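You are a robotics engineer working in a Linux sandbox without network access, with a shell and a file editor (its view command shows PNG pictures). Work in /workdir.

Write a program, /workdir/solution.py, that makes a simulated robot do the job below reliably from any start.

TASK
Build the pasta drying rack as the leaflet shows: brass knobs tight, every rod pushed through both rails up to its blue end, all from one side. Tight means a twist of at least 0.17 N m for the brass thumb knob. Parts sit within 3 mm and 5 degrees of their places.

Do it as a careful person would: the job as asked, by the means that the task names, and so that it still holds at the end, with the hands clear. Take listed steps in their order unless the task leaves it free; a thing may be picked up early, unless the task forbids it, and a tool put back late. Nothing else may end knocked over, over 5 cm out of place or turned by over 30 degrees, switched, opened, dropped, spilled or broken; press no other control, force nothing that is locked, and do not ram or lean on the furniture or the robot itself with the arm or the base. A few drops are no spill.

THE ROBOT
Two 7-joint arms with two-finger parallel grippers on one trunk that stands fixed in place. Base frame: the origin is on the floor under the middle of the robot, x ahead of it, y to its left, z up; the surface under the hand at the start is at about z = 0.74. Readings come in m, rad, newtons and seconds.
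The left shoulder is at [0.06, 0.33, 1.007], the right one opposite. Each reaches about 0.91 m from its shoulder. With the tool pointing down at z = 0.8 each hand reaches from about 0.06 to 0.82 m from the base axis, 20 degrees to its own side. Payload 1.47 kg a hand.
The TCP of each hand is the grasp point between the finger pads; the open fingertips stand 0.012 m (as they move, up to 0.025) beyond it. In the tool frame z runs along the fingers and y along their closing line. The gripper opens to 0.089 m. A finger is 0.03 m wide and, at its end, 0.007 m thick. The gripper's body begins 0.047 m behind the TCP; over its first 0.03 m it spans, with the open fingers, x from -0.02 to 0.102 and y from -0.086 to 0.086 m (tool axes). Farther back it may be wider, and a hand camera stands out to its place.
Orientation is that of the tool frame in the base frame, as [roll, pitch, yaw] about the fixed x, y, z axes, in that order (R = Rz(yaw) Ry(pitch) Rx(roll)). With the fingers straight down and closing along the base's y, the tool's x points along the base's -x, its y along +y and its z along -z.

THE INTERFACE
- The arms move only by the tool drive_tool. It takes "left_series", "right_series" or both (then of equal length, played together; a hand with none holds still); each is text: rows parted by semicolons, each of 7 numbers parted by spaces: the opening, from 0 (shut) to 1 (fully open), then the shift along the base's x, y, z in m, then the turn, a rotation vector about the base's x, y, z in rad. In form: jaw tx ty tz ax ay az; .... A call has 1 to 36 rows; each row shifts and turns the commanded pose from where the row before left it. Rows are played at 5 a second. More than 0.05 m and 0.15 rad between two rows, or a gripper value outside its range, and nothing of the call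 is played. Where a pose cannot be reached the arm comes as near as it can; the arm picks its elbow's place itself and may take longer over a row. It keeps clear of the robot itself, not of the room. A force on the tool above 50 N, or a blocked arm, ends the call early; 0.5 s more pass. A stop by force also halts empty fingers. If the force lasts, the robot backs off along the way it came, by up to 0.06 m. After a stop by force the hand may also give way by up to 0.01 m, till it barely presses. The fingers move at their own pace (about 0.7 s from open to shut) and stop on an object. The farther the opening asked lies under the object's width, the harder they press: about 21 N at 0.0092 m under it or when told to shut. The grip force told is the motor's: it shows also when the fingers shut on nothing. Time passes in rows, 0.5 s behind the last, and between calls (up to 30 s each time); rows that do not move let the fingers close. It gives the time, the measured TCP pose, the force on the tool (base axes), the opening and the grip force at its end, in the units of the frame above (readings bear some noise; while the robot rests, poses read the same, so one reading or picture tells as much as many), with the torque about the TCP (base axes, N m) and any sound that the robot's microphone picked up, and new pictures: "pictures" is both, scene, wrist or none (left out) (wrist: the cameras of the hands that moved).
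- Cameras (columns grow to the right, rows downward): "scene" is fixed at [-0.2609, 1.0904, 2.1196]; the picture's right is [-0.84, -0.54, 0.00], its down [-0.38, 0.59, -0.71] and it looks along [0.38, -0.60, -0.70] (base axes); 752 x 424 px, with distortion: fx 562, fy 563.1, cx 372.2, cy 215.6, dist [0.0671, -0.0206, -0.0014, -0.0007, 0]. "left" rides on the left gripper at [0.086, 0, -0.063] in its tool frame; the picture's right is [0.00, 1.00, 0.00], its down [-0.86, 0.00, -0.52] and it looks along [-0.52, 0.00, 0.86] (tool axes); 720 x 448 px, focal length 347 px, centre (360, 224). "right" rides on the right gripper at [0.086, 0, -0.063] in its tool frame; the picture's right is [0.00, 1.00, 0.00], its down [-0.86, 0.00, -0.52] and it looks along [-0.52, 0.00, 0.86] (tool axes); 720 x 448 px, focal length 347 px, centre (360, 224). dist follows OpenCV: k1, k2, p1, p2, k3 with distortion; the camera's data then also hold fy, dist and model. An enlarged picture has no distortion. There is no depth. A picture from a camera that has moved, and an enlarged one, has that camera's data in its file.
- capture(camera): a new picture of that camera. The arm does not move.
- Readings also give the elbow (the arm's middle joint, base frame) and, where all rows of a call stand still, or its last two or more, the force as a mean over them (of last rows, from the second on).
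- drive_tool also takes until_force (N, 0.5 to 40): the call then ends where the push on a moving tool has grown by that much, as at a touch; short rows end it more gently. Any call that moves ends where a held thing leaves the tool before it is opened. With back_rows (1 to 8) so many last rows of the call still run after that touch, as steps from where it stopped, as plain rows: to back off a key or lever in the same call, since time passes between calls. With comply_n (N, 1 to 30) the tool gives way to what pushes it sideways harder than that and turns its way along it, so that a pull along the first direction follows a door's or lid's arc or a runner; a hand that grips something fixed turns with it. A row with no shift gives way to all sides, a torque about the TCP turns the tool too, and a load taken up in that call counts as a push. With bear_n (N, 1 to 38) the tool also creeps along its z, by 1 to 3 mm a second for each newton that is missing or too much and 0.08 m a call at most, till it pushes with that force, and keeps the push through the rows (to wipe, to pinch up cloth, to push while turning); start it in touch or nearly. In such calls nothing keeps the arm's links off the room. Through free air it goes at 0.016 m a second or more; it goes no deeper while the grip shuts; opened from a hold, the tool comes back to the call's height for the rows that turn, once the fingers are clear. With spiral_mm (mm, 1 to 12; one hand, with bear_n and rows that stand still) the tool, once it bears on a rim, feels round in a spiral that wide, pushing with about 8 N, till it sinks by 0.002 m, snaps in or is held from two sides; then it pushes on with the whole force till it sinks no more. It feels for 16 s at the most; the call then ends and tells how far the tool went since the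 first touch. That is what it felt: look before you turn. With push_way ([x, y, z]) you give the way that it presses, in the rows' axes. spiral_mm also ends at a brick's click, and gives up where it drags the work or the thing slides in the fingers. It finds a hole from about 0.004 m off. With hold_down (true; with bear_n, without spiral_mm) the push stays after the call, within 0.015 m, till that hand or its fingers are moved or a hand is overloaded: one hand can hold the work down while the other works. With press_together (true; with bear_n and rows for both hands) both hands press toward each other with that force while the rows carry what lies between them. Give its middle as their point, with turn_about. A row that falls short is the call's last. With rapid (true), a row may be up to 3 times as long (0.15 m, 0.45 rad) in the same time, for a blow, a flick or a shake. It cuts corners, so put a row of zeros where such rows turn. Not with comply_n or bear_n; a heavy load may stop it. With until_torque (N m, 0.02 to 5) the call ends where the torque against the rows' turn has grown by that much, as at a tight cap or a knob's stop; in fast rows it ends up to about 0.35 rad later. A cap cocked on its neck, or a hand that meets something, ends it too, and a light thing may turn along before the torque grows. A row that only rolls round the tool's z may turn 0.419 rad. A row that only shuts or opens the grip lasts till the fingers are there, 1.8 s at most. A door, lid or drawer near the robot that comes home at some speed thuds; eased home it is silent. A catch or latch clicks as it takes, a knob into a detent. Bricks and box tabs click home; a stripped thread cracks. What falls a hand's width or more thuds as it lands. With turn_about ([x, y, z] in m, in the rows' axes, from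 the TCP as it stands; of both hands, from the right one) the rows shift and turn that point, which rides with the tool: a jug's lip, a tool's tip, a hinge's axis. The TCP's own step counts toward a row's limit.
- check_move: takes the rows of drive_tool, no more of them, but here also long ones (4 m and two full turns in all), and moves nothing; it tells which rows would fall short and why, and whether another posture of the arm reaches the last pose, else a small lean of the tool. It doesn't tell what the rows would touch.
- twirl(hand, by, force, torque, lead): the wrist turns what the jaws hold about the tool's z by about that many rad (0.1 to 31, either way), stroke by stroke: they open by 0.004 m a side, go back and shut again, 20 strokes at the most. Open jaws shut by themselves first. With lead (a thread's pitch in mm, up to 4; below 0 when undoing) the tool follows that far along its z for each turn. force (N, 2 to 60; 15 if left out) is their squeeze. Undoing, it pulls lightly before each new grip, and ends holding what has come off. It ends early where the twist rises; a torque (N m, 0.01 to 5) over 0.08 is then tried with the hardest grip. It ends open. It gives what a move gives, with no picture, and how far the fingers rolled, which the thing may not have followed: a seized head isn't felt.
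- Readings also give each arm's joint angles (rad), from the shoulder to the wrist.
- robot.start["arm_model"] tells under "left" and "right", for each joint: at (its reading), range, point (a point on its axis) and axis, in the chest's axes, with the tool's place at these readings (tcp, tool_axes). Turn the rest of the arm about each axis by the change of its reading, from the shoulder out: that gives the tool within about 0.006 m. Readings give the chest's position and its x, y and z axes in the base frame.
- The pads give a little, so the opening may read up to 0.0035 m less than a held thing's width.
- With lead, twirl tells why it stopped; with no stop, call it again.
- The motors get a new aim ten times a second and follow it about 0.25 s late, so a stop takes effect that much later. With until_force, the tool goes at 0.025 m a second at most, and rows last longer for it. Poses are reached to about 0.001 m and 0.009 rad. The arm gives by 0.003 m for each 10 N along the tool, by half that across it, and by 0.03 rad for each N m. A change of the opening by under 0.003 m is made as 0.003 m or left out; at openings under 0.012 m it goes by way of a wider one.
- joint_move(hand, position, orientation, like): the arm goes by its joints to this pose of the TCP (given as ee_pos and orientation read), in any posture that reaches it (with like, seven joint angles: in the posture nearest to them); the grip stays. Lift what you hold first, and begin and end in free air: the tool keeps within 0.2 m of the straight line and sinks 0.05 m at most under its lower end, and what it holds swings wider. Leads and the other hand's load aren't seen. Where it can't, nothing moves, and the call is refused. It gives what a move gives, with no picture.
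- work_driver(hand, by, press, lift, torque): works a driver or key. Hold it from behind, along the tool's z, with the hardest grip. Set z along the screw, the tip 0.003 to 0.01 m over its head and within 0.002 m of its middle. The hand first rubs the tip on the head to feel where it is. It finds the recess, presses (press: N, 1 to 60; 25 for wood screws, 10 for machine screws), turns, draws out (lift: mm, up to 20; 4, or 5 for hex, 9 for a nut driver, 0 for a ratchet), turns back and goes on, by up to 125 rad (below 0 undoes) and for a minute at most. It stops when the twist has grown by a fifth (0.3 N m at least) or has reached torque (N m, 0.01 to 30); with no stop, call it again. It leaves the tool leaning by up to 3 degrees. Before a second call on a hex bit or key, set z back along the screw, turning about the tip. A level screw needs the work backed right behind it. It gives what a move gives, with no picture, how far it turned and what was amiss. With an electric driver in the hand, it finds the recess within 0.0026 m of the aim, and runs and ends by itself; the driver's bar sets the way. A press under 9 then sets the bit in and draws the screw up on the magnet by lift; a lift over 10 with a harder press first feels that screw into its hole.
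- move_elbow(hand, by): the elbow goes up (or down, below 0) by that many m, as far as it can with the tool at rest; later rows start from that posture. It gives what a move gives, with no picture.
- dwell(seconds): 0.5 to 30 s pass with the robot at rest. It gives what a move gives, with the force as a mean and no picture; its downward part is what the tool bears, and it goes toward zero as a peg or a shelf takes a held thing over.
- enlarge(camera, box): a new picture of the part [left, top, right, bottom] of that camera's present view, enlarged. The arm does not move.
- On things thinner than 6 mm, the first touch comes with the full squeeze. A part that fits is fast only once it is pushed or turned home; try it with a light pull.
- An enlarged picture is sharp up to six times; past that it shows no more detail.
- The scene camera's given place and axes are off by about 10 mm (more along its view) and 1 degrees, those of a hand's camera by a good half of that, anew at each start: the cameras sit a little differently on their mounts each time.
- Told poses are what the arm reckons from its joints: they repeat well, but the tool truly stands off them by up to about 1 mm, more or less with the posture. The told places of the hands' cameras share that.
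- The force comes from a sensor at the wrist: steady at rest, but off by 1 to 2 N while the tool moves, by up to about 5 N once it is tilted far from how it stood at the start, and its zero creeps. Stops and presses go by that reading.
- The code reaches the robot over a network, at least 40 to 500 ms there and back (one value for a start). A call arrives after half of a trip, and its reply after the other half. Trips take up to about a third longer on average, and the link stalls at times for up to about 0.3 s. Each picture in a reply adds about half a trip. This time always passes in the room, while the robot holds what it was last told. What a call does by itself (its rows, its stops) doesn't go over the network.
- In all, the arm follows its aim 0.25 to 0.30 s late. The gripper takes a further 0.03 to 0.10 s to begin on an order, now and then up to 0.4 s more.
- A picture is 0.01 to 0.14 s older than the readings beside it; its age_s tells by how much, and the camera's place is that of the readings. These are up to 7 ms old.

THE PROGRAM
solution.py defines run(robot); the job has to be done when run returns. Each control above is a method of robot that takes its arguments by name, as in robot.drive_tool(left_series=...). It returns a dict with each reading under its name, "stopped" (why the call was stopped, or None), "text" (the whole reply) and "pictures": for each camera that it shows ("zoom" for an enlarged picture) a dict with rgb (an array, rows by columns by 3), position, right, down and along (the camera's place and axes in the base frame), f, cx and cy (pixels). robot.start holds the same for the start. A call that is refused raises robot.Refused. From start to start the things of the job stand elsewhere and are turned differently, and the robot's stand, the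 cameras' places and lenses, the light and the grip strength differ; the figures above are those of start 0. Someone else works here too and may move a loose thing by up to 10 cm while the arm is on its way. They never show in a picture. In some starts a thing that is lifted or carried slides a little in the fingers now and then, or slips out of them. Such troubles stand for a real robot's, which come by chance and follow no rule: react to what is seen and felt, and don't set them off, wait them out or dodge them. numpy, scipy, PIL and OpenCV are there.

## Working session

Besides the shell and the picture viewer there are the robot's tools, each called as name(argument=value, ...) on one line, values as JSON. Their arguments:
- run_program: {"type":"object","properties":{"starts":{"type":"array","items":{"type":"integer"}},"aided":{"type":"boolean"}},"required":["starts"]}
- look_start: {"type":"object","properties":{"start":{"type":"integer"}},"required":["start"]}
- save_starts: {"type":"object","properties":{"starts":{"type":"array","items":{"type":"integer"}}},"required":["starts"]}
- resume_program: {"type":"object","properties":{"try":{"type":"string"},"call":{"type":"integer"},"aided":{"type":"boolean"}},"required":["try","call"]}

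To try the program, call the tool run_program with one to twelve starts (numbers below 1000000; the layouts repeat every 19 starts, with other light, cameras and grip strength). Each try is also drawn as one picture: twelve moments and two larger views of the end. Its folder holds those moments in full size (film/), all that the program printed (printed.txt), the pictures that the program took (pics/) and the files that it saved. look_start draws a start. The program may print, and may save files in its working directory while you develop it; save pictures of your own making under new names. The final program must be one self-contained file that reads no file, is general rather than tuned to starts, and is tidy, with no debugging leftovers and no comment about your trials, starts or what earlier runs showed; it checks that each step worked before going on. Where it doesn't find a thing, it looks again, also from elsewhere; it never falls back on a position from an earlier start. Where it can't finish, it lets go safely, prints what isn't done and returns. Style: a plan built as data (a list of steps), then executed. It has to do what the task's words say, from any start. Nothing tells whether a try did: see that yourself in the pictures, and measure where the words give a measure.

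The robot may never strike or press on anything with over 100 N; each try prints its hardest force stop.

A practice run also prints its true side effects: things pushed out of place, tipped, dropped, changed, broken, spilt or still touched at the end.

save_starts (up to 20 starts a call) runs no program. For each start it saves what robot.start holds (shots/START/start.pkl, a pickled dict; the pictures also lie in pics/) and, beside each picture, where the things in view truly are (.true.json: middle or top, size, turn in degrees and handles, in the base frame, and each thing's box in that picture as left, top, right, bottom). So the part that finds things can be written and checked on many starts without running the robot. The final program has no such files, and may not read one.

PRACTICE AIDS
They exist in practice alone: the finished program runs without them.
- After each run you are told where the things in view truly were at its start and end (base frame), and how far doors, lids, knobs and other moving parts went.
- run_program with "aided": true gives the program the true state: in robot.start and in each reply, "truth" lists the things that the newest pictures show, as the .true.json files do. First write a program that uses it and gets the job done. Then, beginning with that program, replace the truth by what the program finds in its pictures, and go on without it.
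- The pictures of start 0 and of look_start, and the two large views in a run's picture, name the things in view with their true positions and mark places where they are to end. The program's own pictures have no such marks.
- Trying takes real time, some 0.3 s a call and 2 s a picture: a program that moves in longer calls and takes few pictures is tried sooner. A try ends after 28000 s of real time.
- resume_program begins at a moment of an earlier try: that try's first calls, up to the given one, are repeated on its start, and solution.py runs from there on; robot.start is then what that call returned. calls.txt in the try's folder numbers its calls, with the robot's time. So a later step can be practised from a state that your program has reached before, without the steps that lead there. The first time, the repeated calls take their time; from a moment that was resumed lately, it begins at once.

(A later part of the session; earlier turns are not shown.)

```bash
cd /workdir && grep -v TRUTH runs/015_start51/out.txt | sed -n '/=== mount rail/,/=== mount knob/p' | grep -v "track_rack\|find " | cut -c1-130 | head -48; grep -v TRUTH runs/015_start40/out.txt | sed -n '/=== mount rail/,$p' | grep -v "track_rack\|find \|sight_"| cut -c1-170 | head -70
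```

```text
=== mount rail -1 t 256.0 call 107
   hold left [0.653 0.266 0.753] cost 0.0 lean [-0. -0.] roll -15 36
   c109 inspect rail 0.74 [ 3.  -2.3 -0.1 -0.3  0.1  0.2] true [-0.2 -0.5  0.1] tilt 0
   c111 inspect rail 0.89 [-0.  -0.9 -0.   0.   0.3  0.2] true [-0.5 -1.4  0.1] tilt 0
   c117 sight_load rail 0.99 [-0.  -1.3 -2.3  0.1 -0.7  0.1] true [ 0.  -1.9  2.4] tilt 1
   c117 sight_load rail 0.95 [ 0.  -1.3 -0.   0.1 -2.5  0.1] true [ 0.1 -1.9  0.1] tilt 1
   push rail -5 MISSED [-0.3  0.3 36.2 -0.1  0.2 -0.1] touch [-0.2  0.2  0.2]
   c123 sight_load rail 0.97 [-0.  -0.1 -2.8  0.   0.8 -0.1] true [ 0.8 -2.4  3.5] tilt 1
   c123 sight_load rail 0.94 [ 0.  -0.3 -0.   0.  -1.3 -0.3] true [ 0.8 -2.6  0.7] tilt 1
   push rail -5 MISSED [-0.   0.7 36.8  0.  -0.1 -0.2] touch [-0.1  0.7  0.6]
   c129 sight_load rail 0.96 [-0.   0.1 -2.  -0.   0.2  0.1] true [ 0.5 -2.   1.9] tilt 0
   c129 sight_load rail 0.94 [ 0.   0.  -0.   0.  -1.2  0. ] true [ 0.6 -2.1 -0.1] tilt 0
   push rail -5 MISSED [-0.3  0.6 36.6  0.3  0.2  0.2] touch [-0.2  0.7  0.3]
   c135 sight_load rail 0.96 [-0.   0.1 -2.  -0.  -0.1  0.1] true [ 0.8 -1.8  2.1] tilt 1
   c135 sight_load rail 0.94 [ 0.  -0.  -0.   0.  -1.6  0. ] true [ 0.9 -1.9  0.1] tilt 1
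   push rail -5 MISSED [-0.5  0.5 36.6 -0.1 -0.  -0. ] touch [-0.2  0.6  0.5]
   c141 sight_load rail 0.94 [-0.   0.1 -1.5 -0.  -0.1  0. ] true [ 1.1 -1.8  1.6] tilt 0
   c141 sight_load rail 0.93 [ 0.   0.  -0.   0.  -1.3 -0.1] true [ 1.2 -1.9  0.1] tilt 0
   push rail -5 MISSED [-0.3  0.8 26.7  0.1  0.4  0.2] touch [-1.   0.6  1. ]
   c147 sight_load rail 0.95 [-0.   0.  -0.8 -0.   3.7  0.1] true [ 1.3 -2.   0.9] tilt 4
   c147 sight_load rail 0.95 [-0.   0.  -0.   0.   3.   0.1] true [ 1.4 -2.   0.1] tilt 4
   push rail -5 MISSED [-0.3  0.5 36.6  0.2 -0.1 -0.4] touch [-0.2  0.3  0.4]
   c153 sight_load rail 0.98 [-0.   0.1 -2.  -0.   0.3  0.1] true [ 1.3 -2.4  2. ] tilt 0
   c153 sight_load rail 0.97 [ 0.  -0.  -0.   0.  -1.2 -0.1] true [ 1.3 -2.6  0. ] tilt 0
   push rail -5 MISSED [ 0.2  0.3 36.5 -0.  -0.1  0.1] touch [-0.4  0.8  0.3]
   c159 sight_load rail 0.96 [-0.   0.1 -1.4 -0.   0.1  0.1] true [ 1.1 -2.2  1.5] tilt 1
   c159 sight_load rail 0.95 [ 0.  0. -0.  0. -1.  0.] true [ 1.1 -2.3  0.1] tilt 1
   push rail -5 MISSED [-0.3  0.9 36.5  0.3 -0.3  0. ] touch [-0.6  0.5  0.5]
PRINT Trouble in mount: the rail does not go in
   hold left [0.652 0.27  0.753] cost 0.0 lean [0. 0.] roll -15 36
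   c186 inspect rail 0.75 [ 1.3 -0.2 -0.   0.   0.1  0.2] true [ 1.3 -2.9  0.1] tilt 0
   c188 inspect rail 0.69 [ 0.3 -0.2 -0.   0.  -0.3  0.2] true [ 1.5 -3.2  0.1] tilt 0
   c194 sight_load rail 0.98 [-0.  -1.4 -4.1  0.1  0.5  0. ] true [ 1.6 -3.1  4.4] tilt 0
   push rail -5 MISSED [-0.2  0.4 32.4  0.2  0.4 -0.1] touch [-0.2  0.3  0.6]
   c200 sight_load rail 0.98 [-0.  -0.   0.   0.  -0.1 -0. ] true [ 1.9 -2.1  4.7] tilt 1
   c200 sight_load rail 0.98 [-0.   0.  -0.   0.  -0.1 -0. ] true [ 1.9 -2.1  4.7] tilt 1
   push rail -5 MISSED [-0.6 -0.  32.6 -0.1  0.   0. ] touch [-0.2  0.4  0.6]
   c206 sight_load rail 0.99 [-0.  -0.   0.1  0.   0.1 -0. ] true [ 0.9 -2.5  4.2] tilt 0
   c206 sight_load rail 0.99 [-0.  -0.   0.  -0.   0.2 -0. ] true [ 0.9 -2.5  4.3] tilt 0
   push rail -5 MISSED [-1.   1.  32.6 -0.1  0.2  0.1] touch [-0.3  0.6  0.6]
   c212 sight_load rail 0.99 [-0.   0.   0.1  0.  -0.  -0. ] true [ 1.8 -2.7  4.1] tilt 0
   c212 sight_load rail 0.99 [-0.  0.  0. -0.  0.  0.] true [ 1.8 -2.7  4.2] tilt 0
   push rail -5 MISSED [-0.3 -0.2 32.7 -0.1  0.2  0.1] touch [-0.4  0.5  0.1]
   c218 sight_load rail 0.99 [-0.  -0.   0.2  0.  -0.1 -0. ] true [ 1.2 -2.4  4.1] tilt 1
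   c218 sight_load rail 0.99 [-0. -0.  0. -0.  0.  0.] true [ 1.2 -2.4  4.3] tilt 1
   push rail -5 MISSED [-0.6  0.5 32.6 -0.1  0.4 -0. ] touch [-0.5  0.4  0.4]
   c224 sight_load rail 0.99 [-0.  -0.   0.1  0.  -0.1 -0. ] true [ 1.4 -2.7  4.2] tilt 1
   c224 sight_load rail 0.99 [-0.  -0.   0.  -0.  -0.1 -0. ] true [ 1.4 -2.7  4.3] tilt 1
=== mount rail -1 t 234.0 call 94
   hold left [0.54  0.213 0.753] cost 0.7 lean [ -1. -10.] roll 9 50
   c96 inspect rail 0.81 [ 0.2  0.5 -0.1 -0.1  0.1 -0.1] true [-1.   0.   0.1] tilt 0
   c98 inspect rail 0.94 [-0.   0.  -0.  -0.  -0.1 -0. ] true [-1.   0.   0.1] tilt 0
   push rail -5 home [ 0.2 -0.  -0.   0.2 -0.3 -0. ] touch [-0.5  0.   0.5]
   c109 measure rail 0.95 [ 0.   0.3 -0.  -0.   0.5 -0. ] true [-1.2  0.5  0.1] tilt 0
=== mount rail 1 t 265.0 call 109
   hold left [0.594 0.136 0.753] cost 0.0 lean [ 0. -1.] roll 29 39
   c111 inspect rail 0.79 [ 0.4  0.5 -0.1  0.  -0.1 -0.4] true [-0.7  0.5  0.1] tilt 0
   c113 inspect rail 0.07 LOW [-0.   0.1 -0.  -0.   0.  -0.2] true [57.3 56.5  0.1] tilt 0
PRINT Trouble in mount: the rail is not where it was
   hold left [0.651 0.192 0.753] cost 0.0 lean [ 0. -0.] roll 23 39
   c135 inspect rail 0.80 [-0.4  0.4 -0.1 -0.2 -0.1 -0. ] true [-0.8  0.4  0.1] tilt 0
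   c137 inspect rail 0.91 [-0.1  0.1 -0.   0.   0.1  0.1] true [-0.9  0.5  0.1] tilt 0
   push rail -5 home [-0.7 -0.2 -0.1  0.3  0.   0.1] touch [-0.7  0.   0.4]
   c148 measure rail 0.96 [ 0.   0.2 -0.9 -0.   0.2  0.2] true [-0.2  0.4  1. ] tilt 0
=== mount knob (1, -1) t 369.3 call 148
   hold left [0.432 0.319 0.749] cost 3.0 lean [  7. -29.] roll 16 13
   c150 inspect knob 0.69 [-0.   0.1  0.  -0.  -0.  -0. ] true [-0.9  0.4 -0. ] tilt 0
   push knob -5 home [-0.7  0.   0.2  0.2  0.  -0.2] touch [-0.6  0.   0.2]
   c161 measure knob 0.74 [ 0.3  0.2  3.8  0.  -0.  -0. ] true [-1.9  0.2 -3.9] tilt 0
   press knob 4.1 -> 1.0
=== tighten (1, -1) t 403.1 call 165
   c168 measure knob 0.87 [-0.   1.   1.3 -0.1 -0.1  0. ] true [ 0.  -1.2 -1.1] tilt 0
     call 187 t 498.2 4.433 ['stopped: the twist at the wrist rose to the torque asked for']
   press knob -2.9 -> -3.9
=== mount knob (1, 1) t 505.9 call 192
   hold left [0.552 0.453 0.749] cost 1.0 lean [ 5. -9.] roll 16 17
   c195 inspect knob 0.81 [ 0.1 -0.2  0.  -0.  -0.1 -0.3] true -
     call 199 t 521.8  ['heard: thud', 'stopped in row 7 (left hand): the held thing left the tool; the commanded pose is now the measured one']
   c202 measure knob 0.00 LOW [ 0. -0.  0.  0.  0.  0.] true -
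   c202 measure knob 0.00 LOW [ 0. -0.  0.  0.  0.  0.] true -
   c205 measure knob 0.26 LOW [ 0.4 -0.5 -3.2 -0.  -0.  -0. ] true -
   c205 measure knob 0.26 LOW [ 0.4 -0.5 -3.1 -0.  -0.  -0. ] true -
   c207 measure knob 0.30 LOW [-0.5  0.1  3.1  0.1 -0.   0. ] true -
   c207 measure knob 0.30 LOW [-0.5  0.1  3.6  0.  -0.   0. ] true -
PRINT Trouble in mount: the knob is not in its place
   hold left [0.807 0.309 0.749] cost 2.0 lean [  5. -19.] roll 17 17
   c229 inspect knob 0.74 [-0.4  0.5  0.   0.  -0.   0.2] true [-1.6  0.2 -0. ] tilt 0
   push knob -5 home [-0.4  0.2  0.3 -0.1 -0.1  0. ] touch [-0.5 -0.1  0.3]
   c240 measure knob 0.70 [ 0.8 -0.8  1.   0.  -0.1 -0. ] true [-1.6  0.4 -1.1] tilt 0
=== tighten (1, 1) t 620.9 call 240
   c242 measure knob 0.79 [-0.2  0.3  1.   0.1  0.   0. ] true [-1.  -0.1 -0.8] tilt 0
     call 261 t 711.5 4.067 ['stopped: the twist at the wrist rose to the torque asked for']
   press knob -2.9 -> -4.6
=== mount knob (-1, -1) t 720.5 call 266
   hold left [0.581 0.388 0.749] cost 0.0 lean [-0. -0.] roll 83 45
   c268 inspect knob 0.73 [-3.1  1.9 -0.  -0.   0.1 -0.3] true -
   push knob -5 home [-0.2  0.1 -5.4 -0.2  0.1 -0. ] free [-0.3  0.2 -0.4]
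   c279 measure knob 0.86 [ 0.7  0.  -3.   0.1  0.1  0. ] true -
=== tighten (-1, -1) t 749.7 call 279
   c281 measure knob 0.82 [-0.6  0.8 -8.9 -0.   0.1 -0. ] true -
     call 284 t 760.0  ['stopped in row 6 (left hand): the torque grew by the amount asked; the commanded pose is now the measured one']
     call 287 t 888.6 5.986 ['stopped: the grip shut on nothing']
   press knob -2.9 -> -4.6
PRINT Trouble in tighten: the knob is not tight on the rail
   c314 measure knob 0.79 [-0.6  0.3 -4.7 -0.   0.  -0. ] true -
   press knob -2.9 -> -4.8
PRINT Trouble in tighten: the knob is not tight on the rail
   c348 measure knob 0.87 [-0.2  0.6 -4.3  0.   0.1 -0. ] true -
   press knob -2.9 -> -4.8
PRINT Trouble in tighten: the knob is not tight on the rail
Traceback (most recent call last):
  File "solution.py", line 1330, in run
    try: _run(Dev.robot)
         ~~~~^^^^^^^^^^^
  File "solution.py", line 1232, in run
    if not builder.attempt(*step):
           ~~~~~~~~~~~~~~~^^^^^^^
  File "solution.py", line 1300, in g
```

```bash
cd /workdir && ls && wc -l src/*.py && cat build.sh && cat src/a_geometry.py src/b_arm.py
```

```text
build.sh
dev
mont.py
pics
runs
shots
show.sh
solution.py
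src
src_skel
start0
tab.py
   96 src/a_geometry.py
  195 src/b_arm.py
   53 src/b_shapes.py
  156 src/c_parts.py
  246 src/d_eyes.py
  490 src/e_build.py
   96 src/z_dev.py
 1332 total
#!/bin/bash
# ./build.sh [final]
cd /workdir/src
cat a_geometry.py b_arm.py b_shapes.py c_parts.py d_eyes.py e_build.py > ../solution.py
[ "$1" = final ] || cat z_dev.py >> ../solution.py
wc -l ../solution.py
"""Builds the pasta drying rack: legs, rails, brass knobs and rods, in the leaflet's order.

All poses are 4 x 4 matrices in the robot's base frame, lengths are in metres and angles in degrees.
"""
from contextlib import suppress
from dataclasses import dataclass
from functools import cached_property
from itertools import product

import cv2
import numpy as np
from scipy.spatial.transform import Rotation


# ---------------------------------------------------------------- poses

def frame(rotation, origin=(0, 0, 0)):
    pose = np.eye(4)
    pose[:3, :3], pose[:3, 3] = rotation, origin
    return pose


def shift(x=0.0, y=0.0, z=0.0):
    return frame(np.eye(3), (x, y, z))


def turn(x=0.0, y=0.0, z=0.0):
    return frame(cv2.Rodrigues(np.radians([x, y, z]))[0])


def nudge(six):
    """A small motion: a shift in millimetres and a rotation vector in degrees."""
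    return shift(*np.asarray(six[:3]) / 1000) @ turn(*six[3:6])


def inverse(pose):
    return frame(pose[:3, :3].T, -pose[:3, :3].T @ pose[:3, 3])


def place(pose, points):
    return np.asarray(points, float) @ pose[:3, :3].T + pose[:3, 3]


def origin(pose):
    return pose[:3, 3]


def heading(pose):
    return np.degrees(np.arctan2(pose[1, 0], pose[0, 0]))


def rotation_vector(pose):
    return Rotation.from_matrix(pose[:3, :3]).as_rotvec()


def distance(a, b):
    return np.linalg.norm(origin(a) - origin(b))


def angle(a, b):
    return np.degrees(np.linalg.norm(rotation_vector(inverse(a) @ b)))


def wrap(degrees):
    return (degrees + 180) % 360 - 180


def unit(vectors):
    return vectors / np.maximum(np.linalg.norm(vectors, axis=-1, keepdims=True), 1e-12)


def raised(pose, height):
    return shift(z=height - pose[2, 3]) @ pose


FINGERS_DOWN = turn(y=180)


def tool_pose(position, yaw, tilt=0.0):
    """Fingers down, the camera's side facing yaw + 180; a positive tilt swings the fingers toward that side."""
    return shift(*position) @ turn(z=yaw) @ turn(y=tilt) @ FINGERS_DOWN


def split_pose(pose):
    """A tool pose as position, lean from the vertical (a level rotation vector) and yaw."""
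    axis = np.cross((0, 0, -1), pose[:3, 2])
    lean = unit(axis) * np.degrees(np.arctan2(np.linalg.norm(axis), -pose[2, 2]))
    return origin(pose), lean, heading(turn(*-lean) @ pose @ FINGERS_DOWN)


class Mishap(Exception):
    """A step did not go as it should; the step is tried again."""


class Slip(Mishap):
    """A part has left the fingers."""

# ---------------------------------------------------------------- arms

FULL_OPENING = 0.0889
CAMERA_MOUNT = shift(0.086, 0, -0.063) @ turn(y=-31.2) @ turn(z=90)
FINGERTIP = 0.0235      # beyond the TCP, with the fingers nearly shut
TOUCH = 4.5             # N
WRIST_LENGTH, WRIST_OFFSET = 0.247, 0.076
EASY_STRETCH, GOOD_STRETCH, FULL_STRETCH = 0.60, 0.628, 0.643     # from the shoulder to the wrist
WORKING_POSTURE = [0.3, 0.0, 0.0, 1.8, 0.0, 1.5, 0.3]


class Arm:
    """One arm: keeps track of the commanded pose, turns poses into rows and takes pictures."""

    def __init__(self, robot, side):
        self.robot, self.side = robot, side
        self.sign = 1 if side == "left" else -1
        self.shoulder = np.array([0.06, 0.33 * self.sign, robot.start["chest position"][2]])
        self.rest = tool_pose((0.36, 0.42 * self.sign, 1.09), 180)
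        self.reply = robot.start
        self.mount = CAMERA_MOUNT
        self.table_chroma = None
        self.offsets = []
        self.first_view = self.view_from(robot.start["pictures"][side])
        self.aim = self.pose()
        self.opening = self.reading("finger_gap")
        self.load = None        # the thing in the fingers, in the tool frame

    def reading(self, name):
        return np.array(self.reply[f"{self.side}_{name}"])

    def pose(self):
        """The measured tool pose, freed of the readings' steady offset from the camera's data."""
        offset = np.median(self.offsets[-15:], axis=0)
        rotation = Rotation.from_rotvec(offset[3:]) * Rotation.from_euler("xyz", self.reading("orientation"))
        return frame(rotation.as_matrix(), self.reading("ee_pos") + offset[:3])

    def carried(self):
        return [Thing(self.load.part, self.pose() @ self.load.pose)] if self.load else []

    def view_from(self, picture):
        view = View(picture, self)
        told = frame(Rotation.from_euler("xyz", self.reading("orientation")).as_matrix())
        self.offsets.append(np.r_[origin(view.tool) - self.reading("ee_pos"),
                                  rotation_vector(view.tool @ inverse(told))])
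        return view

    # What the arm can reach.

    def bearing(self, position):
        x, y, _ = position - self.shoulder
        return np.degrees(np.arctan2(y, x))

    def facing(self, position, roll, tilt=0.0):
        return tool_pose(position, self.bearing(position) + 180 + roll, tilt)

    def roll(self, pose):
        """How far the last joint stands from the middle of its range."""
        position, _, yaw = split_pose(pose)
        return wrap(yaw - self.bearing(position) - 180)

    def wrist(self, pose):
        flange = place(pose, (0, 0, -WRIST_LENGTH))
        inward = self.shoulder - flange
        return flange + WRIST_OFFSET * unit(inward - (inward @ pose[:3, 2]) * pose[:3, 2])

    def stretch(self, pose):
        return np.linalg.norm(self.wrist(pose) - self.shoulder)

    def effort(self, pose):
        stretch, roll = self.stretch(pose), abs(self.roll(pose))
        if stretch > FULL_STRETCH or roll > 150:
            return np.inf
        return (max(0, stretch - EASY_STRETCH) / 0.022) ** 2 + 0.5 * (roll / 90) ** 4

    def within_reach(self, pose):
        """The pose, drawn toward the shoulder as far as is needed."""
        for _ in range(100):
            if self.stretch(pose) <= GOOD_STRETCH:
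                break
            pose = shift(*unit((self.shoulder - origin(pose)) * (1, 1, 0)) * 0.004) @ pose
        return pose

    def body(self, poses, opening):
        """The middles and radii of the spheres that stand for hand, load and wrist at each of these poses."""
        spheres = np.vstack([hand_spheres(opening), *([part_spheres(self.load)] if self.load else [])])
        points = [np.vstack([place(pose, spheres[:, :3]), self.wrist(pose)]) for pose in poses]
        return np.array(points), np.r_[spheres[:, 3], 0.06]

    # Moving.

    def between(self, start, goal, step=0.048):
        """Poses from start to goal, one a row, that keep the last joint within its range."""
        (p0, lean0, _), (p1, lean1, _) = split_pose(start), split_pose(goal)
        yaw0, yaw1 = (self.bearing(origin(end)) + 180 + self.roll(end) for end in (start, goal))
        swing = np.hypot(yaw1 - yaw0, np.linalg.norm(lean1 - lean0))
        count = int(max(np.linalg.norm(p1 - p0) / step, swing / 7.5)) + 1
        return [shift(*p0 + s * (p1 - p0)) @ turn(*lean0 + s * (lean1 - lean0))
                @ tool_pose((0, 0, 0), yaw0 + s * (yaw1 - yaw0)) for s in np.arange(1, count + 1) / count]

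    def take(self, reply, touch=False):
        """Takes in the reply to a move; tells whether an expected touch ended it."""
        self.reply = reply
        stopped = reply.get("stopped")
        if stopped or "out of reach" in reply["text"]:
            self.aim = self.pose()
        if self.load and self.reading("finger_gap") < 0.003 or "left the tool" in str(stopped):
            raise Slip("the part slipped out of the fingers")
        if "out of reach" in reply["text"]:
            raise Mishap(f"the {self.side} hand can't reach its aim")
        if stopped and not touch:
            raise Mishap(f"the {self.side} hand was stopped: {stopped}")
        return bool(stopped)

    def play(self, poses, openings=None, pictures="none", **options):
        """Plays one row for each pose; tells whether a touch ended the move."""
        openings = openings or [self.opening] * len(poses)
        for first in range(0, len(poses), 36):
            rows = []
            for pose, self.opening in zip(poses[first:first + 36], openings[first:]):
                step = np.round(origin(pose) - origin(self.aim), 4)
                twist = np.round(rotation_vector(pose @ inverse(self.aim)), 3)
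                self.aim = frame((turn(*np.degrees(twist)) @ self.aim)[:3, :3], origin(self.aim) + step)
                rows.append(" ".join(f"{v:.4f}" for v in (min(1, self.opening / FULL_OPENING), *step, *twist)))
            options[f"{self.side}_series"] = "; ".join(rows)
            reply = self.robot.drive_tool(pictures=pictures if first + 36 >= len(poses) else "none", **options)
            if self.take(reply, touch=len(options) > 1):
                return True
        return False

    def go(self, *route, step=0.048):
        poses, start = [], self.aim
        for goal in route:
            poses += self.between(start, goal, step) + [goal]
            start = goal
        self.play(poses[:-1])

    def feel(self, route, force):
        """Moves slowly along the route; tells whether it met that force on the way."""
        poses = [pose for ends in zip([self.aim] + route, route) for pose in self.between(*ends, step=0.025)]
        return self.play(poses, until_force=force)

    def push(self, pose, way, start, end):
        """Moves from start to end before the pose, slowly near both, till a touch; gives how far short it stays."""
        shorts = [short for i, short in enumerate(np.linspace(start, end, 2 + int((start - end) / 0.002)))
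                  if short > start - 0.011 or short < 0.005 or short == end or i % 10 == 0]
        self.feel([shift(*-short * way) @ pose for short in shorts], TOUCH)
        return (origin(pose) - origin(self.pose())) @ way

    def feel_for_hole(self):
        self.play([self.aim] * 2, bear_n=8, spiral_mm=4, push_way=[0, 0, -1])
        self.aim = self.pose()

    def back_off(self, length):
        self.go(self.within_reach(self.aim @ shift(z=-length)), step=0.025)

    def twirl(self, radians, torque):
        """Turns what lies between the fingers; tells whether it met that torque."""
        self.reply = self.robot.twirl(hand=self.side, by=radians, force=20, torque=torque, lead=THREAD_PITCH * 1000)
        self.aim, self.opening = self.pose(), self.reading("finger_gap")
        return "torque" in str(self.reply["stopped"])

    def set_fingers(self, opening):
        self.play([self.aim], [opening])

    def take_posture(self, pose):
        offset = np.median(self.offsets[-15:], axis=0)
        rotation = Rotation.from_rotvec(-offset[3:]) * Rotation.from_matrix(pose[:3, :3])
        reply = self.robot.joint_move(hand=self.side, position=list(origin(pose) - offset[:3]),
                                      orientation=list(rotation.as_euler("xyz")), like=WORKING_POSTURE)
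        self.aim = pose
        self.take(reply)

    # Looking.

    def look(self):
        self.play([self.aim] * 2, pictures="wrist")
        return self.view_from(self.reply["pictures"][self.side])

    def zoom(self, view, points, margin=12):
        """An enlarged picture of the part of the present view that shows these points."""
        pixels = view.project(points)
        half = np.maximum(np.ptp(pixels, axis=0) / 2 + margin, 40)
        middle = (pixels.min(axis=0) + pixels.max(axis=0)) / 2
        low, high = np.clip(middle - half, 0, view.size - 60), np.clip(middle + half, 60, view.size)
        reply = self.robot.enlarge(camera=self.side, box=[int(v) for v in (*low, *high)])
        return View(reply["pictures"]["zoom"], self)

    def viewpoint(self, target, reach, attitude, row=170):
        """The tool pose, turned like attitude, that shows the target from that far in that row of the picture."""
        rotation = frame(attitude[:3, :3])
        seen_at = place(rotation @ self.mount, unit(np.array([0, row - 224, 347.0])) * reach)
        return self.within_reach(shift(*np.asarray(target) - seen_at) @ rotation)
```

```bash
cd /workdir && cat src/b_shapes.py src/c_parts.py
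```

```text
# ---------------------------------------------------------------- shapes

class Solid:
    """A box or, with more sides, a cylinder about the given axis that fills that box."""

    def __init__(self, middle, size, axis=2, sides=4):
        self.middle, self.half, self.sharp = np.array(middle, float), np.array(size) / 2, sides == 4
        self.along, first, second = np.roll(np.eye(3), -axis, axis=0)
        angles = np.arange(sides) * 2 * np.pi / sides
        self.normals = np.outer(np.cos(angles), first) + np.outer(np.sin(angles), second)
        self.slabs = np.vstack([self.along, self.normals[:sides // 2]])

    def edges(self):
        """Points along the edges: position, direction, the normals of the two faces, and whether the edge is sharp."""
        end, lines = self.along * self.half, []
        pairs = self.normals + np.roll(self.normals, 1, axis=0)
        corners = self.half * (pairs if self.sharp else unit(pairs))
        for i, normal in enumerate(self.normals):
            corner, following = corners[i], corners[(i + 1) % len(corners)]
            lines += [(corner - end, corner + end, self.normals[i - 1], normal)]
            lines += [(corner + s * end, following + s * end, s * self.along, normal) for s in (-1, 1)]
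        rows = []
        for a, b, one, other in lines:
            count = 1 + int(min(np.linalg.norm(b - a) / 0.0035, 6 + np.linalg.norm(b - a) / 0.008))
            rows += [(*self.middle + a + (b - a) * (i + 1) / (count + 1), *unit(b - a), *one, *other, self.sharp)
                     for i in range(count)]
        return np.array(rows)

    def blocks(self, eye, points, margin):
        """Which sight lines from the eye to the points pass through it, grown by the margin."""
        half = np.linalg.norm(self.slabs * self.half, axis=1) + margin
        start, way = self.slabs @ (eye - self.middle), (points - eye) @ self.slabs.T + 1e-9
        low, high = (-half - start) / way, (half - start) / way
        enters, leaves = np.minimum(low, high).max(axis=-1), np.maximum(low, high).min(axis=-1)
        return (enters < np.minimum(leaves, 1)) & (leaves > 0)

    def gap(self, points):
        return np.linalg.norm(np.maximum(np.abs(points - self.middle) - self.half, 0), axis=-1)


def cylinder(start, end, diameter, axis=2):
    along = np.eye(3)[axis]
    size = along * (end - start) + (1 - along) * diameter
    return Solid(along * (start + end) / 2, size, axis, sides=24 if diameter > 0.008 else 12)


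def ring(middle, normal, diameter, count=10):
    """A circle on a face, in the form of Solid.edges."""
    angles = np.arange(count) * 2 * np.pi / count
    outward = np.outer(np.cos(angles), np.roll(normal, 1)) + np.outer(np.sin(angles), np.roll(normal, 2))
    return np.array([(*middle + way * diameter / 2, *np.cross(normal, way), *normal, *normal, True) for way in outward])

# ---------------------------------------------------------------- the parts

def fingertip_drop(tilt):
    """How far the lowest corner of the nearly shut fingers lies under the TCP."""
    return 0.015 * abs(np.sin(np.radians(tilt))) + FINGERTIP * np.cos(np.radians(tilt))


def knob_grasp(tilt):
    """A tilted hand holds the knob near the low corner of its fingertips, which must stay off the table."""
    offset = min(0.008, 0.0004 * tilt)
    height = -0.011 + (0.015 - offset) * np.sin(np.radians(tilt))
    return tool_pose((0, 0, height), 0, tilt) @ shift(x=offset, z=-FINGERTIP)


# Colours as lowest hue, highest hue and least saturation.
GREEN, PALE_WOOD, RED_WOOD, BRASS, BLUE = (-170, -108, 0.1), (-100, -46, 0.16), (-46, -5, 0.2), (-105, -68, 0.36), (70, 170, 0.3)


@dataclass
class Grasp:
    pose: np.ndarray            # of the tool, in the part's frame
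    width: float
    cost: float


@dataclass(eq=False, repr=False)
class Part:
    name: str
    solids: list
    rings: list = ()
    count: int = 1
    rests: list = ()            # (patches seen from above: colour, height, x, length, width; poses that look so)
    grasps: list = ()
    turns: list = ()            # turns under which it looks the same
    standoff: float = 0.04      # from where the hand looks at it to where it grips
    slide: tuple = ()           # how it may shift in the fingers: level and down in mm, and its pitch
    tip: tuple = (0, 0, 0)      # the end that goes ahead
    tail: tuple = (0, 0, 0)     # where it is pressed home
    way: tuple = (0, 0, -1)     # in which it goes home
    hover: tuple = ()           # from its seat to where it is lined up
    entry: float = 0.0          # from the first touch to its seat
    pause: float = -0.005       # how far before its seat the first push ends
    play: float = 0.002         # how far off the line it still finds its way in
    slack: float = 0.005        # how far short of its seat it may seem when it is home

    @cached_property
    def edges(self):
        return np.vstack([solid.edges() for solid in self.solids] + list(self.rings))


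BASE = Part("base", [Solid((0, 0, -0.014), (0.30, 0.22, 0.028))],
            rests=[([(PALE_WOOD, 0.028, 0, 0.30, 0.22)], [shift(z=0.028)])])
STAND = Part("leg stand", [Solid((0, 0, 0.012), (0.24, 0.028, 0.024))])
LEG = Part(
    "leg", [Solid((0, 0, -0.0625), (0.018, 0.018, 0.125)), Solid((0, 0, -0.134), (0.014, 0.014, 0.018)),
            cylinder(0, 0.036, 0.0058)], count=4, rings=[ring((0, 0, 0.037), (0, 0, 1), 0.0043)],
    rests=[([(PALE_WOOD, z, 0, 0.018, 0.018) for z in (0.05, 0.095, 0.14)], [shift(z=0.149)]),
           ([(PALE_WOOD, 0.014, 0, 0.14, 0.018)], [turn(z=a) @ shift(0.07, 0, 0.009) @ turn(y=90) for a in (0, 180)])],
    grasps=[Grasp(tool_pose((0, 0, -0.005), 0, tilt), 0.018, tilt / 15) for tilt in range(0, 50, 10)],
    turns=[turn(z=a) for a in range(0, 360, 90)], standoff=0.075, slide=(1, 10, 2),
    tip=(0, 0, -0.135), tail=(0, 0, 0.037), hover=(0, 0, 0.058), entry=0.018)
RAIL = Part(
    "rail", [Solid((0, 0, 0), (0.286, 0.018, 0.026))], count=2,
    rings=[ring((x, 0, s * 0.013), (0, 0, s), 0.0084) for x in (-0.128, 0.128) for s in (-1, 1)]
    + [ring((i * 0.032, s * 0.009, 0), (0, s, 0), 0.012) for i in range(-3, 4) for s in (-1, 1)],
    rests=[([(RED_WOOD, 0.026, 0, 0.286, 0.018)], [shift(z=0.013)]),
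           ([(RED_WOOD, 0.018, 0, 0.286, 0.026)], [shift(z=0.009) @ turn(x=90)])],
    grasps=[Grasp(tool_pose((x, 0, fingertip_drop(tilt) - 0.009), 0, tilt), 0.018, tilt / 15 + abs(x) / 0.02)
            for x in (0, -0.015, 0.015, -0.03, 0.03) for tilt in (0, 10, 20, 30)],
    turns=[turn(z=a) for a in (0, 180)], standoff=0.05, slide=(0.1, 5, 3),
    tip=(-0.128, 0, 0), tail=(0, 0, 0.013), hover=(0, 0, 0.067), entry=0.037, play=0.0025)
KNOB = Part(
    "knob", [cylinder(-0.0098, -0.0008, 0.0238), cylinder(-0.014, -0.0098, 0.012)], count=4,
    rings=[ring((0, 0, 0), (0, 0, 1), 0.0223, 24), ring((0, 0, 0), (0, 0, 1), 0.008)],
    rests=[([(BRASS, 0.012, 0, 0.022, 0.022)], [shift(z=0.014)])],
    grasps=[Grasp(knob_grasp(tilt), 0.024, tilt / 10) for tilt in range(0, 50, 10)],
    turns=[turn(z=a) for a in range(0, 360, 15)], slide=(0.7, 4, 4),
    tip=(0, 0, -0.01), hover=(0.016, 0, 0.028), entry=0.0055, play=0.0013, slack=0.0026)
ROD = Part(
    "rod", [cylinder(0, 0.206, 0.01, axis=0), cylinder(-0.0127, 0, 0.016, axis=0),
            cylinder(0.206, 0.212, 0.007, axis=0)], count=7, rings=[ring((-0.016, 0, 0), (-1, 0, 0), 0.0112, 16)],
    rests=[([(BLUE, z, -0.0085, 0.017, 0.016), (PALE_WOOD, z, 0.106, 0.212, 0.01)], [shift(z=z) @ turn(y=dip)])
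           for z, dip in ((0.019, 0), (0.008, 0.8))],
    grasps=[Grasp(tool_pose((-0.0085, 0, height), 0, -25), 0.016, cost) for height, cost in ((0.019, 0), (0.0213, 3))],
    turns=[turn(x=a) for a in (-15, 0, 15)], standoff=0.05, slide=(1, 3, 3),
    tip=(0.2, 0, 0), tail=(-0.016, 0, 0), way=(1, 0, 0), hover=(-0.232, 0.016, 0.005), entry=0.212, pause=0.058,
    play=0.0025, slack=0.008)

TABLE_TOP, BASE_TOP = 0.74, 0.768
SOCKET_X, SOCKET_Y, ROD_PITCH = 0.128, 0.085, 0.032
THREAD_LENGTH, THREAD_PITCH = 0.0058, 0.001     # what is left to screw once a knob sits on its stud


def seat(part, slot):
    """Where a part belongs, in the frame of the base's top."""
    if part is RAIL:
        return shift(0, slot * SOCKET_Y, 0.138)
    if part is ROD:
        return shift(slot * ROD_PITCH, -SOCKET_Y - 0.009, 0.138) @ turn(z=90)
    return shift(slot[0] * SOCKET_X, slot[1] * SOCKET_Y, 0.125 if part is LEG else 0.165)


@dataclass(eq=False)
class Thing:
    part: Part
    pose: np.ndarray

    def middle(self):
        return place(self.pose, self.part.solids[0].middle)


def shortfall(thing, goal):
    """How far a thing still has to go along its way home."""
    return -place(inverse(goal), origin(thing.pose)) @ thing.part.way


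def leg_stand(legs):
    """The stand, once a row of upright legs shows where it is."""
    row = np.array(sorted(tuple(origin(leg.pose)) for leg in legs if leg.pose[2, 2] > 0.9))
    if len(row) < LEG.count:
        return []
    x, y, _ = row[-1] - row[0]
    return [Thing(STAND, shift(*row.mean(axis=0)[:2], TABLE_TOP) @ turn(z=np.degrees(np.arctan2(y, x))))]


def hand_spheres(opening):
    """The gripper, its camera and the wrist as spheres (x, y, z, radius) in the tool frame."""
    half = opening / 2
    spheres = [(0, 0, z, 0.048) for z in (-0.115, -0.16, -0.21, -0.26)] + [(0, 0, -0.067, 0.02)]
    for s in (-1, 1):
        spheres += [(x, s * (half + 0.0035), 0.0195, 0.004) for x in (-0.011, -0.004, 0.004, 0.011)]
        spheres += [(x, s * (half + 0.006), z, 0.006) for x in (-0.009, 0, 0.009) for z in (0.008, -0.003, -0.014)]
        spheres += [(0, s * (half + 0.016), -0.034, 0.015), (0, s * 0.03, -0.067, 0.02), (0, s * 0.06, -0.067, 0.02)]
        spheres += [(x, s * 0.015, -0.065, 0.018) for x in (0.045, 0.085)]
    return np.array(spheres)


def part_spheres(thing):
    spheres = []
    for solid in thing.part.solids:
        half = solid.half
        line = np.outer(np.linspace(-1, 1, 2 + int(half.max() / 0.0075)), (half == half.max()) * (half - half.min()))
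        spheres += [(*point, half.min()) for point in place(thing.pose, solid.middle + line)]
    return np.array(spheres)


def clearance(points, radii, things):
    """The least distance of each set of spheres from these things."""
    least = np.full(points.shape[:-2], np.inf)
    for thing in things:
        local = place(inverse(thing.pose), points)
        for solid in thing.part.solids:
            least = np.minimum(least, (solid.gap(local) - radii).min(axis=-1))
    return least
```

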